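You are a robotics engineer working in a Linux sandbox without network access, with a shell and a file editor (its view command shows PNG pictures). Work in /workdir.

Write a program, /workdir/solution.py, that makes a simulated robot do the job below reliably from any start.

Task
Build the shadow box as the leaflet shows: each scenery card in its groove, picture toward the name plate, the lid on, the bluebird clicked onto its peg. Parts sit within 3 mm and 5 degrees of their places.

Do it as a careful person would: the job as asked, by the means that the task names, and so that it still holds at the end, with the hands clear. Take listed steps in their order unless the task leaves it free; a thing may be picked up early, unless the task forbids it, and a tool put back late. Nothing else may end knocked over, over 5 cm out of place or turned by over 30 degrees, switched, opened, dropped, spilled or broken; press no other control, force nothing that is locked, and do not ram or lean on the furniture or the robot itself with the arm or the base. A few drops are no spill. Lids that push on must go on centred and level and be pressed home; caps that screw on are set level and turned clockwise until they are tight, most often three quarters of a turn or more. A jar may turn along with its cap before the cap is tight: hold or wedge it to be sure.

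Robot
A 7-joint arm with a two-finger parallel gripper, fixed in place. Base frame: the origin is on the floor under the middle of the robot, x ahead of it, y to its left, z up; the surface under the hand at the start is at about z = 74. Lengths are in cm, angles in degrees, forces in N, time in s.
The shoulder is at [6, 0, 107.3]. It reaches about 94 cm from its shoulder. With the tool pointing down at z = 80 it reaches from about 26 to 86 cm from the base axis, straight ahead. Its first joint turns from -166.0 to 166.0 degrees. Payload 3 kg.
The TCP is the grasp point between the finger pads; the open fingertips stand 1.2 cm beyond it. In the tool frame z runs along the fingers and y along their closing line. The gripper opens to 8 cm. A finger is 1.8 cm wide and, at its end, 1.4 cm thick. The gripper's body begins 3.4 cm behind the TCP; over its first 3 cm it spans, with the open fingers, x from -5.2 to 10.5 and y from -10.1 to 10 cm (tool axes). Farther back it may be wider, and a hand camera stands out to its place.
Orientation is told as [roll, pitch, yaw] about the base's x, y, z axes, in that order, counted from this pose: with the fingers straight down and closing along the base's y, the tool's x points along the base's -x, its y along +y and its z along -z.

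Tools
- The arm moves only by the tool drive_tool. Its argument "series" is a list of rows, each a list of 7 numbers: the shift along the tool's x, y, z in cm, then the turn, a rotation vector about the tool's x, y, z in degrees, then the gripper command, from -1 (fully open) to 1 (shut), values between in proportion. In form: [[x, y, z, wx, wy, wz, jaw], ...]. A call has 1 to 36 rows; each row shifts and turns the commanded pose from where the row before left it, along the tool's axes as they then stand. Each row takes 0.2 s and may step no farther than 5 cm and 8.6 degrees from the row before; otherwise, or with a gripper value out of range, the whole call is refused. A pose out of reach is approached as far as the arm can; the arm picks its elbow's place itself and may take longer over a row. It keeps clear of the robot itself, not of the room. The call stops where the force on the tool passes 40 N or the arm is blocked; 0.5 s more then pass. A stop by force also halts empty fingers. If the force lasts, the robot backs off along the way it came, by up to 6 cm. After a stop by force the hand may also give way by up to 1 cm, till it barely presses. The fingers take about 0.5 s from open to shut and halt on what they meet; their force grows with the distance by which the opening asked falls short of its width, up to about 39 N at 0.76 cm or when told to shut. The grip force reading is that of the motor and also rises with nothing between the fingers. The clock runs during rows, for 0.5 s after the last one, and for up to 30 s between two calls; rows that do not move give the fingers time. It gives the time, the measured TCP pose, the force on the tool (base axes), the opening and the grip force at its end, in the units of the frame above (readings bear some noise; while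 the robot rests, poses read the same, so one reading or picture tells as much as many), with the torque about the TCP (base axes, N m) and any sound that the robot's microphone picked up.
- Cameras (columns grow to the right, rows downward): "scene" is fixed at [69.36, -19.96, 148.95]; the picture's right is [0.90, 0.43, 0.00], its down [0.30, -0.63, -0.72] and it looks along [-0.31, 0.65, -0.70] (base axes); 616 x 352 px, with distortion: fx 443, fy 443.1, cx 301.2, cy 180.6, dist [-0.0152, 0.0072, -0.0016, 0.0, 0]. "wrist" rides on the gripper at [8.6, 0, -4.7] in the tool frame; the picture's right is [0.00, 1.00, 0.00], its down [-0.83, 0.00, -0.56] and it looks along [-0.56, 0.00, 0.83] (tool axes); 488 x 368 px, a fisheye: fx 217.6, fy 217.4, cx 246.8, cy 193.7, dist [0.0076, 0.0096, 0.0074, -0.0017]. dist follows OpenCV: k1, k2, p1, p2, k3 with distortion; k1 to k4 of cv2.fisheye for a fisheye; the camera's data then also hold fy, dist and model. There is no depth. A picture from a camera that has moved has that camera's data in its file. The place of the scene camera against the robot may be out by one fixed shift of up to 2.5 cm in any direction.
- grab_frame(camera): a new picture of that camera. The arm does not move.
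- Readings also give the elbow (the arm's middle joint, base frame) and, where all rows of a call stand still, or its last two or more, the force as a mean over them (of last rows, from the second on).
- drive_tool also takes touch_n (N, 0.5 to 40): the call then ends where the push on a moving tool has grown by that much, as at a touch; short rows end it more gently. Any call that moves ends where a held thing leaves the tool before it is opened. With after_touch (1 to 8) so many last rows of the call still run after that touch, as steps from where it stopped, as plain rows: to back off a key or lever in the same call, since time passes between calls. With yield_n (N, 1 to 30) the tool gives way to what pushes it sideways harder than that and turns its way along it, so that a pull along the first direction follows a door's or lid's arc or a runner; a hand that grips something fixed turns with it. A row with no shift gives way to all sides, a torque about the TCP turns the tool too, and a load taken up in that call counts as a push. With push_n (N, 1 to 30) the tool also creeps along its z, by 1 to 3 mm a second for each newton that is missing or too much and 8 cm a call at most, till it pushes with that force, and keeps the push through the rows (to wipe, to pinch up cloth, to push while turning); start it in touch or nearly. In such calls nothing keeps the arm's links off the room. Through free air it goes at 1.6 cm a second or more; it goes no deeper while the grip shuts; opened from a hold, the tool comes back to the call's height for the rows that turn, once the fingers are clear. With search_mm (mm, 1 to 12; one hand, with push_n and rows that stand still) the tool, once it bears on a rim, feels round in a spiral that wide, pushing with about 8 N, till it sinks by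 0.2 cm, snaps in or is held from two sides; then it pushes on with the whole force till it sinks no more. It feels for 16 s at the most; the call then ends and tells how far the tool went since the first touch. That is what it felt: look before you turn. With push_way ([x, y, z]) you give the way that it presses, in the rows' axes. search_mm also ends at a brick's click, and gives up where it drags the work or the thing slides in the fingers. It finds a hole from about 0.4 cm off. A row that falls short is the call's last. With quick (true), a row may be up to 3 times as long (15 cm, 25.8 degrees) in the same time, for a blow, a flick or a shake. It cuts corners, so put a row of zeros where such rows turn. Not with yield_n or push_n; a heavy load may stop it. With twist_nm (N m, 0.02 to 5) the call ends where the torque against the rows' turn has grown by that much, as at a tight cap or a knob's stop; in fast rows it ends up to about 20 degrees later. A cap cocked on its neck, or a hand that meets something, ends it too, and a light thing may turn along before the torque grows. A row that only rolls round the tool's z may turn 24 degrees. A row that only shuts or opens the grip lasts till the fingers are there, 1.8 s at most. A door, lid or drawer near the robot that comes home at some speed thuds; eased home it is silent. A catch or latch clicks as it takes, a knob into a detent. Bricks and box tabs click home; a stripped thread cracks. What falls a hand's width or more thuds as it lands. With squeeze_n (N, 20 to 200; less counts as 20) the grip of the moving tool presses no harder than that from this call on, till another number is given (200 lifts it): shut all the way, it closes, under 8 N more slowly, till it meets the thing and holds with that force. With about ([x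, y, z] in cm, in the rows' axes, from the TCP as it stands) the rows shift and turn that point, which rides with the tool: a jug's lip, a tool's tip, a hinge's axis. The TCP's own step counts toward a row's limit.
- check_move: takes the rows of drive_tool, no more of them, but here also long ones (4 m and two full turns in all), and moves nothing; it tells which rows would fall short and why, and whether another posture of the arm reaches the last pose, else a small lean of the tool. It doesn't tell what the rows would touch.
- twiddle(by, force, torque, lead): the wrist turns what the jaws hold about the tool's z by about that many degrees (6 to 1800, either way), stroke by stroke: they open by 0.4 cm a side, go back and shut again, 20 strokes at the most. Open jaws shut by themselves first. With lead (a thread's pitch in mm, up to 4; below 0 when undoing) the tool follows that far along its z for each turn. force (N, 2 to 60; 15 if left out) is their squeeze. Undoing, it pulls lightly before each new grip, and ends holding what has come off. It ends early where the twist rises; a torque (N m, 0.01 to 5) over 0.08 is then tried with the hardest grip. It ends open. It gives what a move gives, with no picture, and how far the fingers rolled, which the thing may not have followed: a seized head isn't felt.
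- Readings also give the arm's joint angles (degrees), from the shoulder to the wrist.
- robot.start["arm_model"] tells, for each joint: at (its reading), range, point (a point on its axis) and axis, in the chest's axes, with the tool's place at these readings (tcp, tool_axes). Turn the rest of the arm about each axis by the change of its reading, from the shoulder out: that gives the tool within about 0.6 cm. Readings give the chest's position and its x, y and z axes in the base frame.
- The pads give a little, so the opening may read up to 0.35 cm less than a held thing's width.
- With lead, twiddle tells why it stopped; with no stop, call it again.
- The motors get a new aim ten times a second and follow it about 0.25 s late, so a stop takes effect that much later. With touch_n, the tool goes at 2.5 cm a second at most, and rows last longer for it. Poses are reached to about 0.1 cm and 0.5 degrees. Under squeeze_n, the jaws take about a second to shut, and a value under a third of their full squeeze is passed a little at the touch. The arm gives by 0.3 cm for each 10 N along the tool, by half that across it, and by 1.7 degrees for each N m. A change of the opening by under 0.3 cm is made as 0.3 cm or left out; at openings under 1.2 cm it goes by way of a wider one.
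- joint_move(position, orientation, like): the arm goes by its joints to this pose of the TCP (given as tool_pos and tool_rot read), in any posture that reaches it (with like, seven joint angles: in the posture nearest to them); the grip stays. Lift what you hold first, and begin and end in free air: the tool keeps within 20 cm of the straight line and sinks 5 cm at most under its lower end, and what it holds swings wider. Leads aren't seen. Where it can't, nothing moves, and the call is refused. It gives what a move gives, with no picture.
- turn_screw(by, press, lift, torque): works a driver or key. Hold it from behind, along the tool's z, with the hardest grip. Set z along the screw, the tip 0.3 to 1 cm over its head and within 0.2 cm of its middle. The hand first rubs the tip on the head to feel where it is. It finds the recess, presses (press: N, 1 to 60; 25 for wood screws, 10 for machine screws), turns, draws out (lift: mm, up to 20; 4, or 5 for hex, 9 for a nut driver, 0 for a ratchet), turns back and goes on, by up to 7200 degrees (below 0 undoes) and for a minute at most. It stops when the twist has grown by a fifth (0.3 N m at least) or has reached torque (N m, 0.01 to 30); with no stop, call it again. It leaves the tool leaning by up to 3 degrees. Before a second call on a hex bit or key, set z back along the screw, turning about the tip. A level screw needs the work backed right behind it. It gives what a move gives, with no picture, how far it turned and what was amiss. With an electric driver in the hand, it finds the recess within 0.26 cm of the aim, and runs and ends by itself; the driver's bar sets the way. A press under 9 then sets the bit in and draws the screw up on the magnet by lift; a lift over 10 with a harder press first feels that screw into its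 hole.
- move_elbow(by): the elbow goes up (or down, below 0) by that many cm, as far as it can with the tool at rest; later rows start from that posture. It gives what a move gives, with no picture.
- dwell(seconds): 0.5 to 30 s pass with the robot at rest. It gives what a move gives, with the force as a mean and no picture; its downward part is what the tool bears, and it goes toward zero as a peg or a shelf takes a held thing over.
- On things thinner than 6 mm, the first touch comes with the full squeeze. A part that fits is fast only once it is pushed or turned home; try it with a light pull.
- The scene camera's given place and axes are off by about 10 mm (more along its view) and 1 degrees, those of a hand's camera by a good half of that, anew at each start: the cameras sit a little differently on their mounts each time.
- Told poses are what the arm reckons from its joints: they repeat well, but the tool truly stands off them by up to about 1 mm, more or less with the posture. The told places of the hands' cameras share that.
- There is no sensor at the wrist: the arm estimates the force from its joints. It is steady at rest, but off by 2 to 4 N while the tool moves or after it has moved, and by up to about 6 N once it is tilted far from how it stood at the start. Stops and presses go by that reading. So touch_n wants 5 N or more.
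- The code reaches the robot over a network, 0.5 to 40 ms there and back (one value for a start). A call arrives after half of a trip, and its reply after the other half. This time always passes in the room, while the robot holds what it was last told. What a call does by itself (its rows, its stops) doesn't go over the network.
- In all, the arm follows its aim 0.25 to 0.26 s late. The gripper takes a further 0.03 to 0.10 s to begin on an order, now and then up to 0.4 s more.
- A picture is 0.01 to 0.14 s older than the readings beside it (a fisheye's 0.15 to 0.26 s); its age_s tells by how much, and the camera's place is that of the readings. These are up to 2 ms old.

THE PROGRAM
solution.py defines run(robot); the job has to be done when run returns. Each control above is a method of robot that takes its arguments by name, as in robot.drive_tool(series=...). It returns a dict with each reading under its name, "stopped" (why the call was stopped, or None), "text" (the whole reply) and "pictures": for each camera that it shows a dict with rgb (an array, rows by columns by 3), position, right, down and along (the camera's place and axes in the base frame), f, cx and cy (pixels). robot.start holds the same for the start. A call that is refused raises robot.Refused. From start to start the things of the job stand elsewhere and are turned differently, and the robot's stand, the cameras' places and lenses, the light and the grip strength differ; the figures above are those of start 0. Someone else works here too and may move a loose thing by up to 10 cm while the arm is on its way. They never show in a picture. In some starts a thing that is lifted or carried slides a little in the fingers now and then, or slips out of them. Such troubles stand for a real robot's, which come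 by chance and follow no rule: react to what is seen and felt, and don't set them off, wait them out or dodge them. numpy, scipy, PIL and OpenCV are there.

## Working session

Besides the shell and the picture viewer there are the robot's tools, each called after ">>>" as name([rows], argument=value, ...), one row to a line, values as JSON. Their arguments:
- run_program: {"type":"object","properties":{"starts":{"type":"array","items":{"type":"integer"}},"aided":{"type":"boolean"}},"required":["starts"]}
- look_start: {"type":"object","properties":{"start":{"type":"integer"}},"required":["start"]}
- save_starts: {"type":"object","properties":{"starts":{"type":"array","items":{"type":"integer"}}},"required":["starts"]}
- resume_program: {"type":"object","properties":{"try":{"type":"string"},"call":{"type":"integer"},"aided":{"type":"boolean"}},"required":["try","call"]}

Start 0 reads:
time_s: 0.0
tool_pos: [32.9, 45.29, 106.62]
tool_rot: [0.0, 0.0, 0.0]
contact_force: [0.0, 0.0, 0.0]
moment: [0.0, 0.0, 0.0]
width: 8.0
grasp_force: 0.0
joint angles: [59.2, -3.2, 0.0, 123.1, 0.0, 60.1, 59.3]
elbow: [9.31, 5.61, 139.32]
chest position: [0.01, -0.01, 107.3]
chest axes: [[1.0, 0.0, 0.0], [0.0, 1.0, 0.0], [0.0, 0.0, 1.0]]
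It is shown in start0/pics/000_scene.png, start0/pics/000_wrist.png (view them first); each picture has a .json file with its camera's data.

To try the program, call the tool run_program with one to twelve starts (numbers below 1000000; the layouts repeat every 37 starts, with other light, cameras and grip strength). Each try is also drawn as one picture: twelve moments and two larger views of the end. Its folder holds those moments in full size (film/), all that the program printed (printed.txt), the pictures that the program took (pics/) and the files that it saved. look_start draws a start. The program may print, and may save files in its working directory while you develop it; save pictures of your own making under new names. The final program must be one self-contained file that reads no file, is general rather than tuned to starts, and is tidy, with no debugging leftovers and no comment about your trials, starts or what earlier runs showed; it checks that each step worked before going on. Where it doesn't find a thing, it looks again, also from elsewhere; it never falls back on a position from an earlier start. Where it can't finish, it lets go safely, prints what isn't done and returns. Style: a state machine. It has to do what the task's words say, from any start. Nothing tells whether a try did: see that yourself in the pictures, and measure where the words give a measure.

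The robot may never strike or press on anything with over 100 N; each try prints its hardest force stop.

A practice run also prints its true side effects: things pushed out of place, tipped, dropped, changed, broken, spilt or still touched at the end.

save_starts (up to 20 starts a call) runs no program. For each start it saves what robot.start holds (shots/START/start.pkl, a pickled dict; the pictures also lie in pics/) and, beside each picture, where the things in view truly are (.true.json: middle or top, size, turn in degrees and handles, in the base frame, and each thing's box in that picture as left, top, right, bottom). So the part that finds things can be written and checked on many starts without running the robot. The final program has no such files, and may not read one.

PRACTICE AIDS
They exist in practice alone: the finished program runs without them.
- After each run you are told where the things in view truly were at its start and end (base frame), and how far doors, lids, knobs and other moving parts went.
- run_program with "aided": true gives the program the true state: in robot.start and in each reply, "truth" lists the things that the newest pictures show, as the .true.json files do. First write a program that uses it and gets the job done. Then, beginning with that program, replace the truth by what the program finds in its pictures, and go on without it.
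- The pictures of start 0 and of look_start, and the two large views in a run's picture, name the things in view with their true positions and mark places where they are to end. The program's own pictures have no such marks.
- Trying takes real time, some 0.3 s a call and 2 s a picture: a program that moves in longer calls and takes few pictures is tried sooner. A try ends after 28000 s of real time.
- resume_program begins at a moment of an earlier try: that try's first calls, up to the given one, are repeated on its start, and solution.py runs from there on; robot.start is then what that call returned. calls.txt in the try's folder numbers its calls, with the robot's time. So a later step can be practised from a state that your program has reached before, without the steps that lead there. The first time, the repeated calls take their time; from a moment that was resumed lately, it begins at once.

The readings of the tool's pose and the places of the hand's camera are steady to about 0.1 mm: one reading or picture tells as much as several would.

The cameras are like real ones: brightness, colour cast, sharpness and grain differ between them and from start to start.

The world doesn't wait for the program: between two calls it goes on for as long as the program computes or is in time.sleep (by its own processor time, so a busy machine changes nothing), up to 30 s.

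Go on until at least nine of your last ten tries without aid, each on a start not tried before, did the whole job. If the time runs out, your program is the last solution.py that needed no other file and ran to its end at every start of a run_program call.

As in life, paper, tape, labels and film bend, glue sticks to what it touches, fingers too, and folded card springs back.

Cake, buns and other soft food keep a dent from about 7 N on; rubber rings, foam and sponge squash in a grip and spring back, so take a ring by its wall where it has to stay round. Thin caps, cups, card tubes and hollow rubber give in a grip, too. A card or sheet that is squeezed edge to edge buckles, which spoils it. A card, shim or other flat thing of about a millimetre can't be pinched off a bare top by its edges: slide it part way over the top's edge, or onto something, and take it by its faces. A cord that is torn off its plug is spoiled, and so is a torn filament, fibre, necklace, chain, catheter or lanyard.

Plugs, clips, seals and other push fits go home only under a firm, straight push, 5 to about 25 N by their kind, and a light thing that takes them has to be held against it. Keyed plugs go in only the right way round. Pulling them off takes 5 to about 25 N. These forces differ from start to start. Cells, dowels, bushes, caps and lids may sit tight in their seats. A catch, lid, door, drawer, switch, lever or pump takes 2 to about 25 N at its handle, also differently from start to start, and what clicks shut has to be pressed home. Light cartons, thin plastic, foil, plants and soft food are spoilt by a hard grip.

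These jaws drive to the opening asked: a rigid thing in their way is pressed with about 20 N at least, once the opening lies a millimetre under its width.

```bash
cd /workdir; ls -laR . | head -50; cat start0/pics/*.json; nproc; free -g; python3 -c "import cv2, numpy, scipy; print(cv2.__version__, numpy.__version__, scipy.__version__)"
```

```text
.:
total 16
drwxr-xr-x  4 agent agent 4096 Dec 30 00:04 .
drwxr-xr-x 22 root  root  4096 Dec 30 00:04 ..
drwxr-xr-x  2 agent agent 4096 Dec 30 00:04 pics
drwxr-xr-x  3 agent agent 4096 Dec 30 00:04 start0

./pics:
total 8
drwxr-xr-x 2 agent agent 4096 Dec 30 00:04 .
drwxr-xr-x 4 agent agent 4096 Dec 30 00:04 ..

./start0:
total 12
drwxr-xr-x 3 agent agent 4096 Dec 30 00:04 .
drwxr-xr-x 4 agent agent 4096 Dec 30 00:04 ..
drwxr-xr-x 2 agent agent 4096 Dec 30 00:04 pics

./start0/pics:
total 672
drwxr-xr-x 2 agent agent   4096 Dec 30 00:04 .
drwxr-xr-x 3 agent agent   4096 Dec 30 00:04 ..
-rw-r--r-- 1 agent agent    271 Jan  1  1970 000_scene.json
-rw-r--r-- 1 agent agent 377226 Jan  1  1970 000_scene.png
-rw-r--r-- 1 agent agent    269 Jan  1  1970 000_wrist.json
-rw-r--r-- 1 agent agent 290346 Jan  1  1970 000_wrist.png
{"position": [69.36, -19.96, 148.95], "right": [0.9044, 0.4267, 0.0], "down": [0.2971, -0.6297, -0.7178], "along": [-0.3063, 0.6491, -0.6963], "f": 443.0, "cx": 301.2, "cy": 180.6, "fy": 443.1, "dist": [-0.0152, 0.0072, -0.0016, 0.0, 0], "model": "radial", "age_s": 0.04}{"position": [24.33, 45.25, 111.38], "right": [0.0005, 1.0, -0.0002], "down": [0.8271, -0.0003, 0.562], "along": [0.562, -0.0005, -0.8271], "f": 217.6, "cx": 246.8, "cy": 193.7, "fy": 217.4, "dist": [0.0076, 0.0096, 0.0074, -0.0017], "model": "fisheye", "age_s": 0.174}2
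               total        used        free      shared  buff/cache   available
Mem:               3           0           3           0           0           3
Swap:              0           0           0
4.12.0 2.3.5 1.16.1
```

View /workdir/start0/pics/000_scene.png

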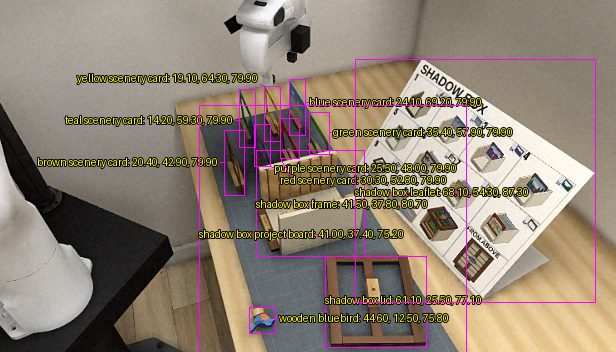

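View /workdir/start0/pics/000_wrist.png

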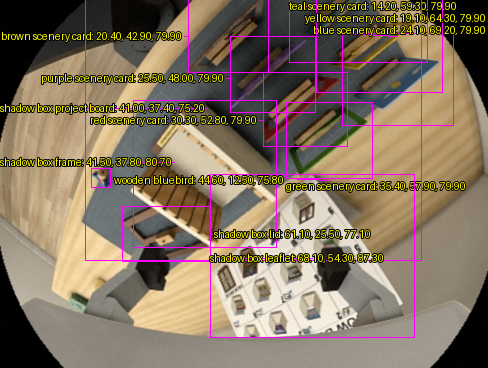

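>>> save_starts(starts=[0,1,2,3,4,5,6,7,8,9,10,11,12,13,14,15,16,17,18,19])

```text
shots/0: start.pkl, pics/000_scene.true.json, pics/000_wrist.true.json
shots/1: start.pkl, pics/000_scene.true.json, pics/000_wrist.true.json
shots/2: start.pkl, pics/000_scene.true.json, pics/000_wrist.true.json
shots/3: start.pkl, pics/000_scene.true.json, pics/000_wrist.true.json
shots/4: start.pkl, pics/000_scene.true.json, pics/000_wrist.true.json
shots/5: start.pkl, pics/000_scene.true.json, pics/000_wrist.true.json
shots/6: start.pkl, pics/000_scene.true.json, pics/000_wrist.true.json
shots/7: start.pkl, pics/000_scene.true.json, pics/000_wrist.true.json
shots/8: start.pkl, pics/000_scene.true.json, pics/000_wrist.true.json
shots/9: start.pkl, pics/000_scene.true.json, pics/000_wrist.true.json
shots/10: start.pkl, pics/000_scene.true.json, pics/000_wrist.true.json
shots/11: start.pkl, pics/000_scene.true.json, pics/000_wrist.true.json
shots/12: start.pkl, pics/000_scene.true.json, pics/000_wrist.true.json
shots/13: start.pkl, pics/000_scene.true.json, pics/000_wrist.true.json
shots/14: start.pkl, pics/000_scene.true.json, pics/000_wrist.true.json
shots/15: start.pkl, pics/000_scene.true.json, pics/000_wrist.true.json
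shots/16: start.pkl, pics/000_scene.true.json, pics/000_wrist.true.json
shots/17: start.pkl, pics/000_scene.true.json, pics/000_wrist.true.json
shots/18: start.pkl, pics/000_scene.true.json, pics/000_wrist.true.json
shots/19: start.pkl, pics/000_scene.true.json, pics/000_wrist.true.json
```

>>> save_starts(starts=[20,21,22,23,24,25,26,27,28,29,30,31,32,33,34,35,36])

```text
shots/20: start.pkl, pics/000_scene.true.json, pics/000_wrist.true.json
shots/21: start.pkl, pics/000_scene.true.json, pics/000_wrist.true.json
shots/22: start.pkl, pics/000_scene.true.json, pics/000_wrist.true.json
shots/23: start.pkl, pics/000_scene.true.json, pics/000_wrist.true.json
shots/24: start.pkl, pics/000_scene.true.json, pics/000_wrist.true.json
shots/25: start.pkl, pics/000_scene.true.json, pics/000_wrist.true.json
shots/26: start.pkl, pics/000_scene.true.json, pics/000_wrist.true.json
shots/27: start.pkl, pics/000_scene.true.json, pics/000_wrist.true.json
shots/28: start.pkl, pics/000_scene.true.json, pics/000_wrist.true.json
shots/29: start.pkl, pics/000_scene.true.json, pics/000_wrist.true.json
shots/30: start.pkl, pics/000_scene.true.json, pics/000_wrist.true.json
shots/31: start.pkl, pics/000_scene.true.json, pics/000_wrist.true.json
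shots/32: start.pkl, pics/000_scene.true.json, pics/000_wrist.true.json
shots/33: start.pkl, pics/000_scene.true.json, pics/000_wrist.true.json
shots/34: start.pkl, pics/000_scene.true.json, pics/000_wrist.true.json
shots/35: start.pkl, pics/000_scene.true.json, pics/000_wrist.true.json
shots/36: start.pkl, pics/000_scene.true.json, pics/000_wrist.true.json
```

```bash
cd /workdir; ls -R shots/0; cat shots/0/pics/000_scene.true.json; echo; python3 -c "
import pickle
s=pickle.load(open('shots/0/start.pkl','rb'))
for k,v in s.items():
    if k=='pictures':
        for c,p in v.items():
            print(c,{a:(b if a!='rgb' else b.shape) for a,b in p.items()})
    else: print(k,v)
"
```

```text
shots/0:
pics
start.pkl

shots/0/pics:
000_scene.json
000_scene.png
000_scene.true.json
000_wrist.json
000_wrist.png
000_wrist.true.json
{"time_s": 0.0, "things": [{"name": "shadow box frame", "centre": [41.5, 37.8, 80.7], "size": [15.2, 19.0, 11.7], "yaw": -45.0, "tilt": 0, "foot_top_z": [74.9, 86.6], "box": [256, 150, 364, 256]}, {"name": "blue scenery card", "centre": [24.1, 69.2, 79.9], "size": [13.0, 0.2, 10.0], "yaw": -45.0, "tilt": 0, "foot_top_z": [74.9, 84.9], "box": [289, 79, 305, 135]}, {"name": "purple scenery card", "centre": [25.5, 48.0, 79.9], "size": [13.0, 0.2, 10.0], "yaw": -45.0, "tilt": 0, "foot_top_z": [74.9, 84.9], "box": [254, 124, 270, 166]}, {"name": "teal scenery card", "centre": [14.2, 59.3, 79.9], "size": [13.0, 0.2, 10.0], "yaw": -45.0, "tilt": 0, "foot_top_z": [74.9, 84.9], "box": [239, 89, 255, 147]}, {"name": "green scenery card", "centre": [35.4, 57.9, 79.9], "size": [13.0, 0.2, 10.0], "yaw": -45.0, "tilt": 0, "foot_top_z": [74.9, 84.9], "box": [309, 112, 329, 154]}, {"name": "brown scenery card", "centre": [20.4, 42.9, 79.9], "size": [13.0, 0.2, 10.0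], "yaw": -45.0, "tilt": 2, "foot_top_z": [74.9, 84.9], "box": [224, 130, 244, 195]}, {"name": "yellow scenery card", "centre": [19.1, 64.3, 79.9], "size": [13.0, 0.2, 10.0], "yaw": -45.0, "tilt": 0, "foot_top_z": [74.9, 84.9], "box": [264, 86, 280, 141]}, {"name": "red scenery card", "centre": [30.3, 52.8, 79.9], "size": [13.0, 0.2, 10.0], "yaw": -45.0, "tilt": 3, "foot_top_z": [74.9, 84.9], "box": [280, 118, 299, 158]}, {"name": "shadow box lid", "centre": [61.1, 25.5, 77.1], "size": [16.4, 18.4, 4.4], "yaw": 26.0, "tilt": 0, "foot_top_z": [74.9, 79.3], "box": [325, 256, 426, 347]}, {"name": "wooden bluebird", "centre": [44.6, 12.5, 75.8], "size": [4.8, 2.2, 3.6], "yaw": 47.0, "tilt": 102, "foot_top_z": [74.1, 77.5], "box": [249, 307, 275, 333]}, {"name": "shadow box project board", "centre": [41.0, 37.4, 75.2], "size": [84.0, 31.0, 2.5], "yaw": -45.0, "tilt": 0, "foot_top_z": [74.0, 76.5], "box": [199, 105, 466, 364]}, {"name": "shadow box leaflet", "centre": [68.1, 54.3, 87.3], "size": [42.0, 19.3, 26.5], "yaw": -35.0, "tilt": 0, "foot_top_z": [74.0, 100.5], "box": [355, 59, 595, 302]}]}
stopped None
text time_s: 0.0
tool_pos: [32.9, 45.29, 106.62]
tool_rot: [0.0, 0.0, 0.0]
contact_force: [0.0, 0.0, 0.0]
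moment: [0.0, 0.0, 0.0]
width: 8.0
grasp_force: 0.0
joint angles: [59.2, -3.2, 0.0, 123.1, 0.0, 60.1, 59.3]
elbow: [9.31, 5.61, 139.32]
chest position: [0.01, -0.01, 107.3]
chest axes: [[1.0, 0.0, 0.0], [0.0, 1.0, 0.0], [0.0, 0.0, 1.0]]
time_s 0.0
tool_pos [32.9, 45.29, 106.62]
tool_rot [0.0, 0.0, 0.0]
contact_force [0.0, 0.0, 0.0]
moment [0.0, 0.0, 0.0]
width 8.0
grasp_force 0.0
joint angles [59.2, -3.2, 0.0, 123.1, 0.0, 60.1, 59.3]
elbow [9.31, 5.61, 139.32]
chest position [0.01, -0.01, 107.3]
chest axes [[1.0, 0.0, 0.0], [0.0, 1.0, 0.0], [0.0, 0.0, 1.0]]
scene {'position': array([ 69.36, -19.96, 148.95]), 'right': array([0.9044, 0.4267, 0.    ]), 'down': array([ 0.2971, -0.6297, -0.7178]), 'along': array([-0.3063,  0.6491, -0.6963]), 'f': 443.0, 'cx': 301.2, 'cy': 180.6, 'fy': 443.1, 'dist': array([-0.0152,  0.0072, -0.0016,  0.    ,  0.    ]), 'model': 'radial', 'age_s': 0.04, 'rgb': (352, 616, 3)}
wrist {'position': array([ 24.33,  45.25, 111.38]), 'right': array([ 5.e-04,  1.e+00, -2.e-04]), 'down': array([ 8.271e-01, -3.000e-04,  5.620e-01]), 'along': array([ 5.620e-01, -5.000e-04, -8.271e-01]), 'f': 217.6, 'cx': 246.8, 'cy': 193.7, 'fy': 217.4, 'dist': array([ 0.0076,  0.0096,  0.0074, -0.0017]), 'model': 'fisheye', 'age_s': 0.174, 'rgb': (368, 488, 3)}
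arm_model {'at': [59.25, -3.19, 0.04, 123.1, 0.01, 60.13, 59.26], 'range': [[-164.0, 164.0], [-99.0, 99.0], [-164.0, 164.0], [6.0, 174.0], [-164.0, 164.0], [-33.0, 179.0], [-209.0, 119.0]], 'point': [[6.0, 0.0, 0.0], [6.0, 0.0, 0.0], [5.1, -1.51, 31.55], [9.31, 5.57, 32.01], [28.41, 37.72, 20.02], [28.41, 37.72, 20.02], [32.9, 45.28, 9.31]], 'axis': [[0.0, 0.0, 1.0], [-0.8594, 0.5113, 0.0], [-0.0285, -0.0479, 0.9984], [-0.8598, 0.5107, 0.0], [0.4427, 0.7453, -0.4986], [-0.8597, 0.5108, 0.0001], [-0.0003, -0.0004, -1.0]], 'slides': [False, False, False, False, False, False, False], 'tcp': [32.9, 45.28, -0.69], 'tool_axes': [[-1.0, -0.0003, 0.0003], [-0.0003, 1.0, -0.0004], [-0.0003, -0.0004, -1.0]]}
```

```bash
cd /workdir; mkdir -p work; cat > work/mont.py <<'E'
import sys, cv2, numpy as np
def mont(files, cols, scale=1.0, out='work/m.png', labels=None):
    ims=[cv2.imread(f) if isinstance(f,str) else f for f in files]
    ims=[cv2.resize(i,None,fx=scale,fy=scale,interpolation=cv2.INTER_CUBIC if scale>1 else cv2.INTER_AREA) for i in ims]
    h=max(i.shape[0] for i in ims); w=max(i.shape[1] for i in ims)
    rows=(len(ims)+cols-1)//cols
    M=np.zeros((rows*h,cols*w,3),np.uint8)
    for k,i in enumerate(ims):
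        r,c=divmod(k,cols); M[r*h:r*h+i.shape[0],c*w:c*w+i.shape[1]]=i
        if labels: cv2.putText(M,str(labels[k]),(c*w+4,r*h+16),cv2.FONT_HERSHEY_SIMPLEX,0.55,(0,255,255),2)
    cv2.imwrite(out,M)
E
python3 -c "
import sys; sys.path.insert(0,'work')
from mont import *
mont(['shots/0/pics/000_scene.png'],1,3,'work/a.png')
mont(['shots/0/pics/000_wrist.png'],1,3,'work/b.png')
mont([f'shots/{i}/pics/000_scene.png' for i in range(1,13)],3,1,'work/c.png',list(range(1,13)))
"
```

```text
(no output)
```

View /workdir/work/a.png

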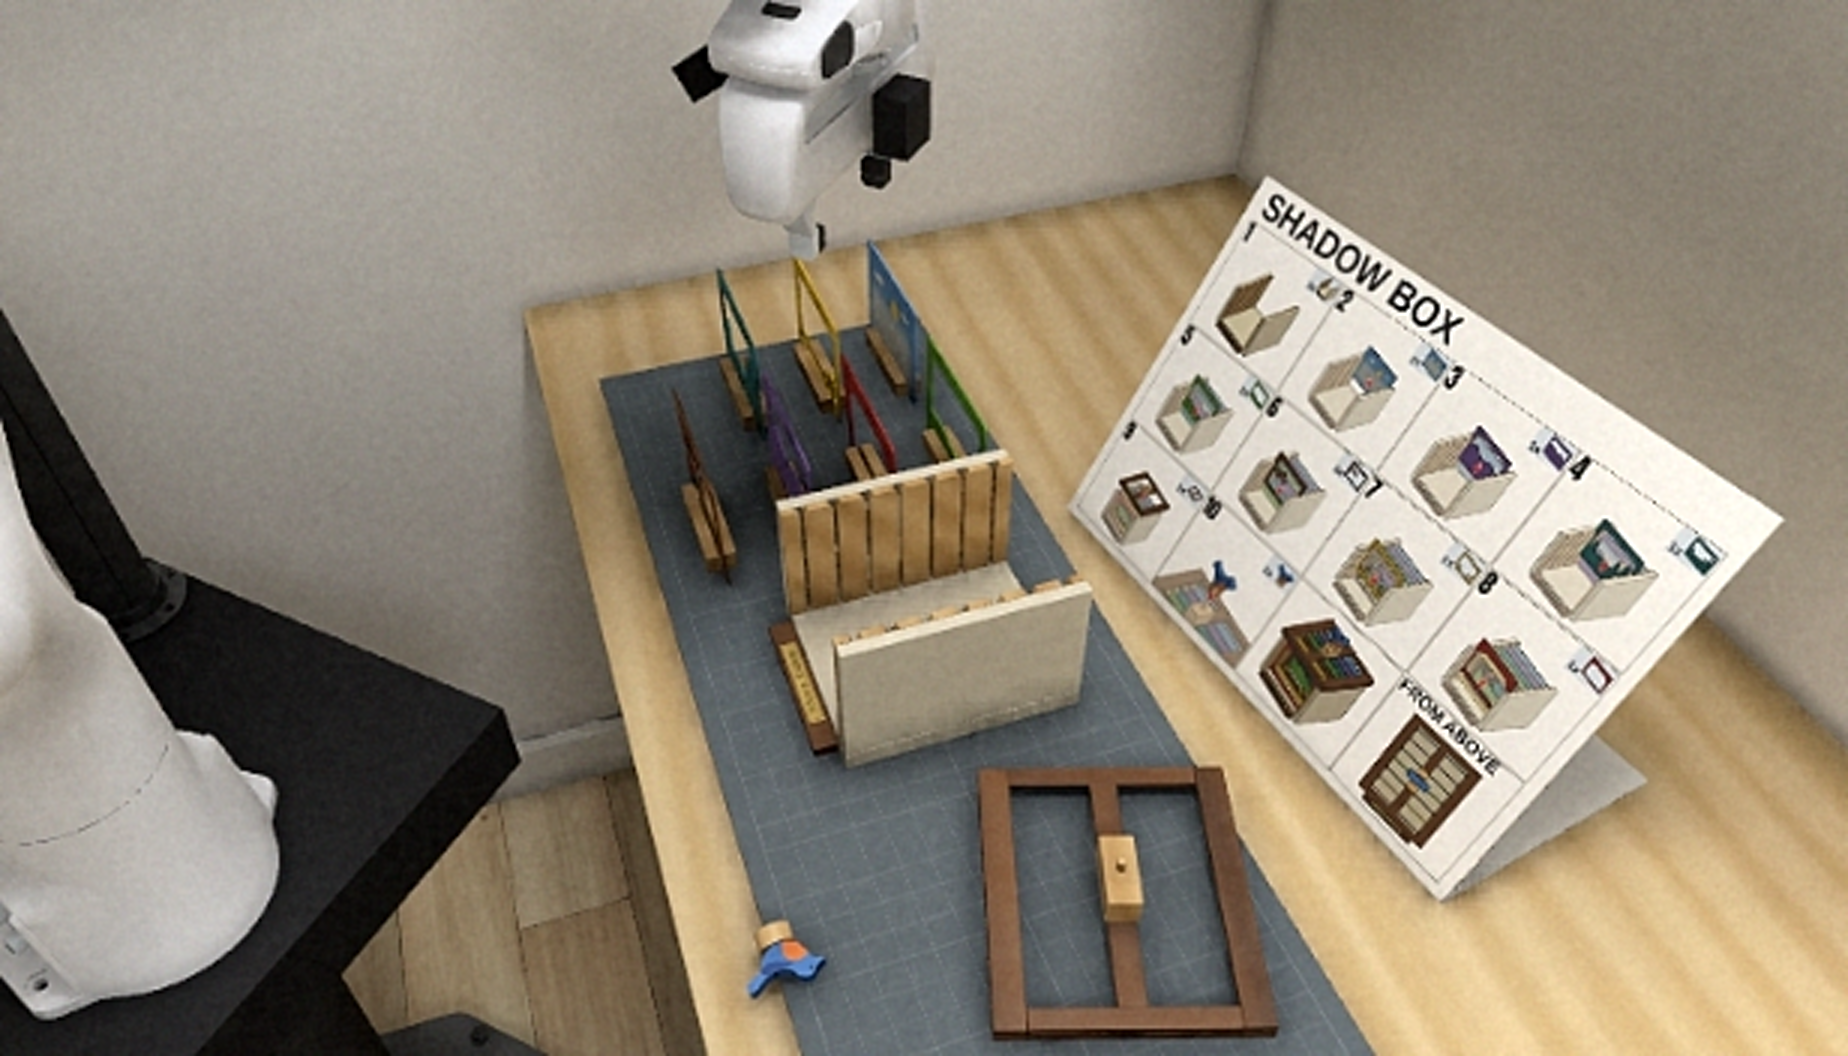

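View /workdir/work/b.png

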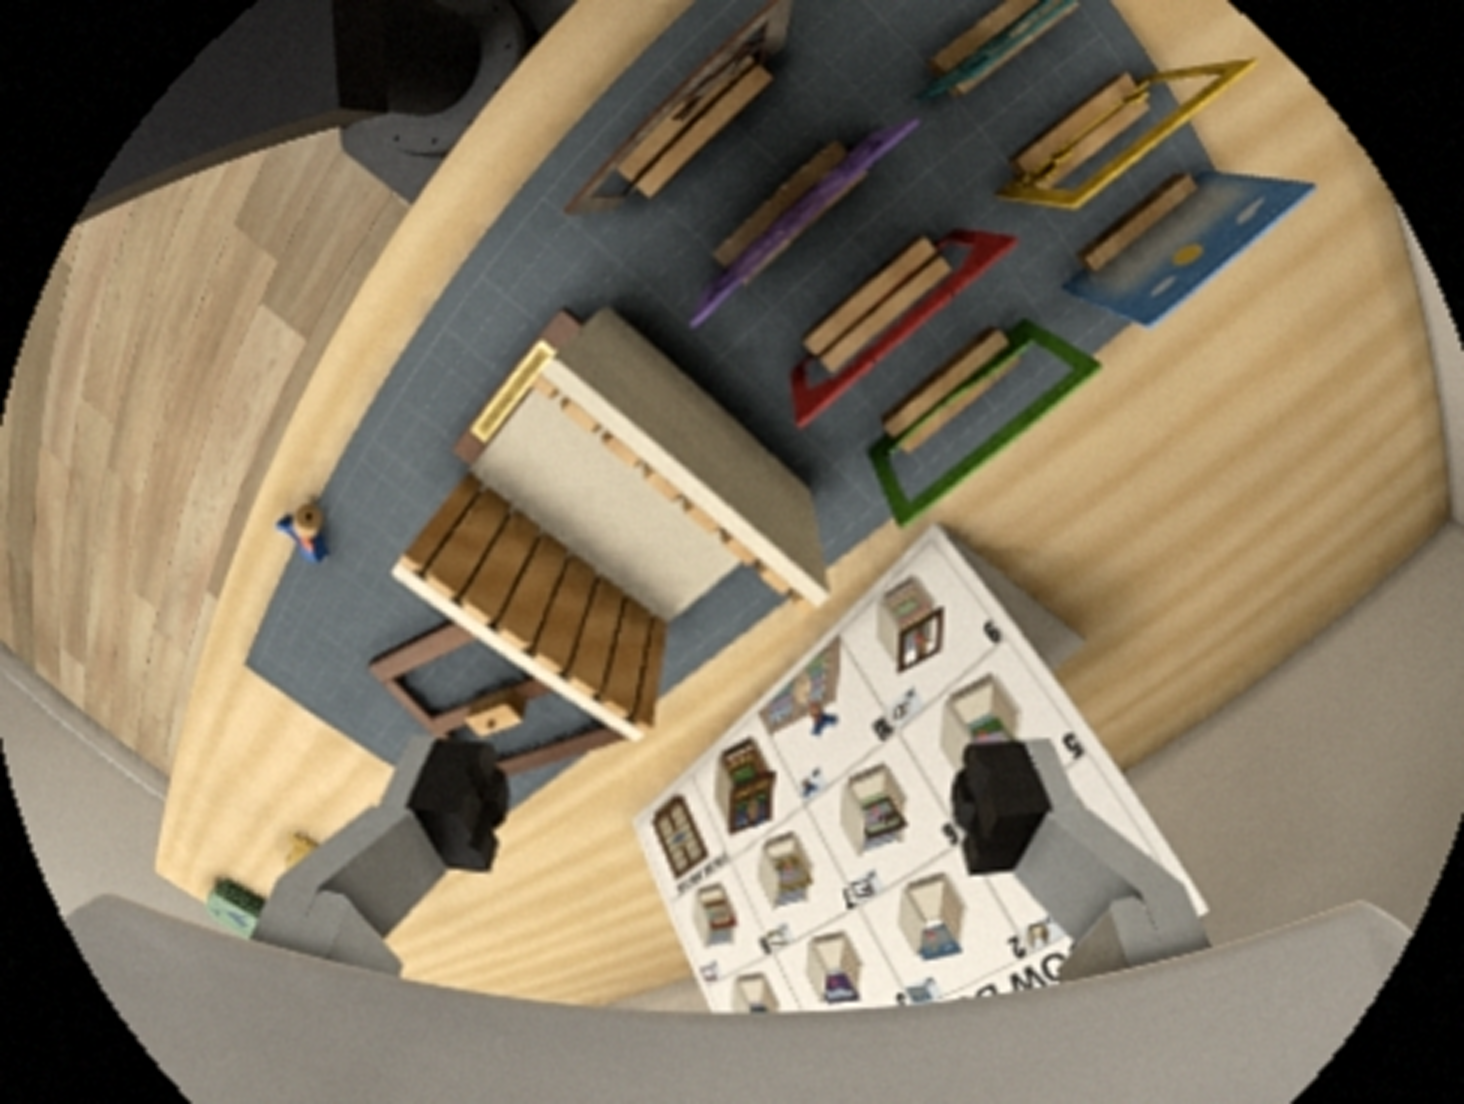

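View /workdir/work/c.png

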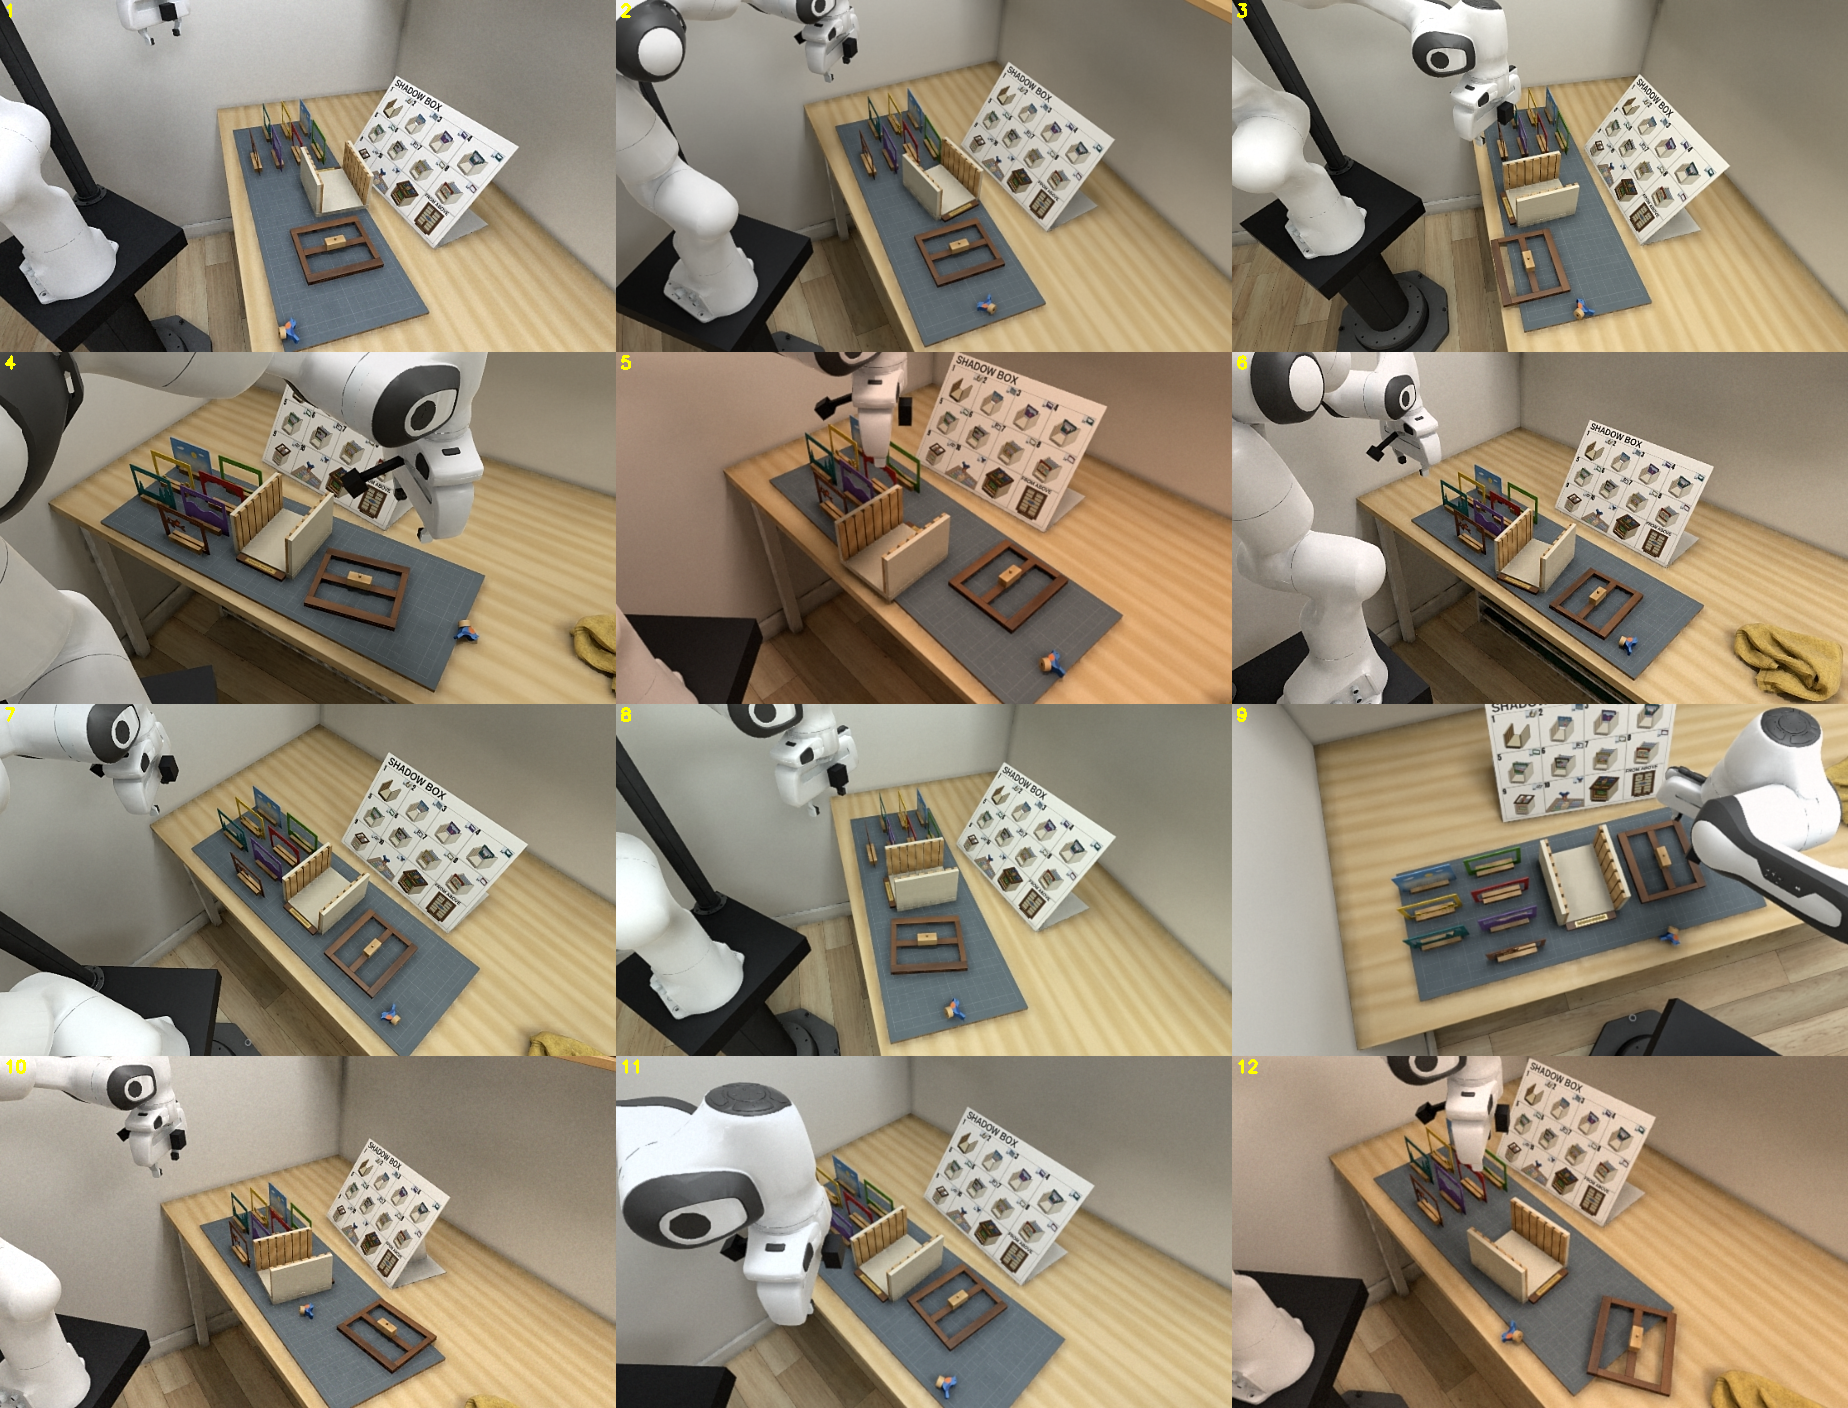

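```bash
cd /workdir; python3 -c "
import sys; sys.path.insert(0,'work')
from mont import *
mont([f'shots/{i}/pics/000_scene.png' for i in range(13,25)],3,1,'work/c.png',list(range(13,25)))
mont([f'shots/{i}/pics/000_scene.png' for i in range(25,37)],3,1,'work/d.png',list(range(25,37)))
"
cat > work/tab.py <<'E'
import json, pickle, numpy as np
for i in range(37):
    T={}
    for c in ('scene','wrist'):
        for t in json.load(open(f'shots/{i}/pics/000_{c}.true.json'))['things']: T[t['name']]=t
    s=pickle.load(open(f'shots/{i}/start.pkl','rb'))
    b=T['shadow box project board']; a=np.radians(b['yaw']); R=np.array([[np.cos(a),np.sin(a)],[-np.sin(a),np.cos(a)]])
    def loc(n):
        if n not in T: return 'none'
        t=T[n]; p=R@(np.array(t['centre'][:2])-b['centre'][:2]); return '(%.1f %.1f y%d t%d)'%(p[0],p[1],(t['yaw']-b['yaw']+180)%360-180,t['tilt'])
    print(i,'B',b['centre'],b['yaw'],'sh',s['chest position'][2],'tool',s['tool_pos'],s['tool_rot'],'\n    F',loc('shadow box frame'),'L',loc('shadow box lid'),'Bd',loc('wooden bluebird'),T.get('wooden bluebird',{}).get('foot_top_z'),'Lf',loc('shadow box leaflet'), [n for n in T if 'shadow' not in n and 'scenery' not in n and 'bird' not in n])
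    if i<4: print('    ',[(c,loc(c+' scenery card')) for c in 'blue purple teal green brown yellow red'.split()])
E
python3 work/tab.py
```

```text
0 B [41.0, 37.4, 75.2] -45.0 sh 107.3 tool [32.9, 45.29, 106.62] [0.0, 0.0, 0.0] 
    F (0.1 0.6 y0 t0) L (22.6 5.8 y71 t0) Bd (20.2 -15.1 y92 t102) [74.1, 77.5] Lf (7.2 31.1 y10 t0) []
     [('blue', '(-34.4 10.5 y0 t0)'), ('purple', '(-18.5 -3.5 y0 t0)'), ('teal', '(-34.4 -3.5 y0 t0)'), ('green', '(-18.5 10.5 y0 t0)'), ('brown', '(-18.5 -10.7 y0 t2)'), ('yellow', '(-34.5 3.5 y0 t0)'), ('red', '(-18.5 3.3 y0 t3)')]Traceback (most recent call last):
  File "/workdir/work/tab.py", line 7, in <module>
    b=T['shadow box project board']; a=np.radians(b['yaw']); R=np.array([[np.cos(a),np.sin(a)],[-np.sin(a),np.cos(a)]])
      ~^^^^^^^^^^^^^^^^^^^^^^^^^^^^
KeyError: 'shadow box project board'
```

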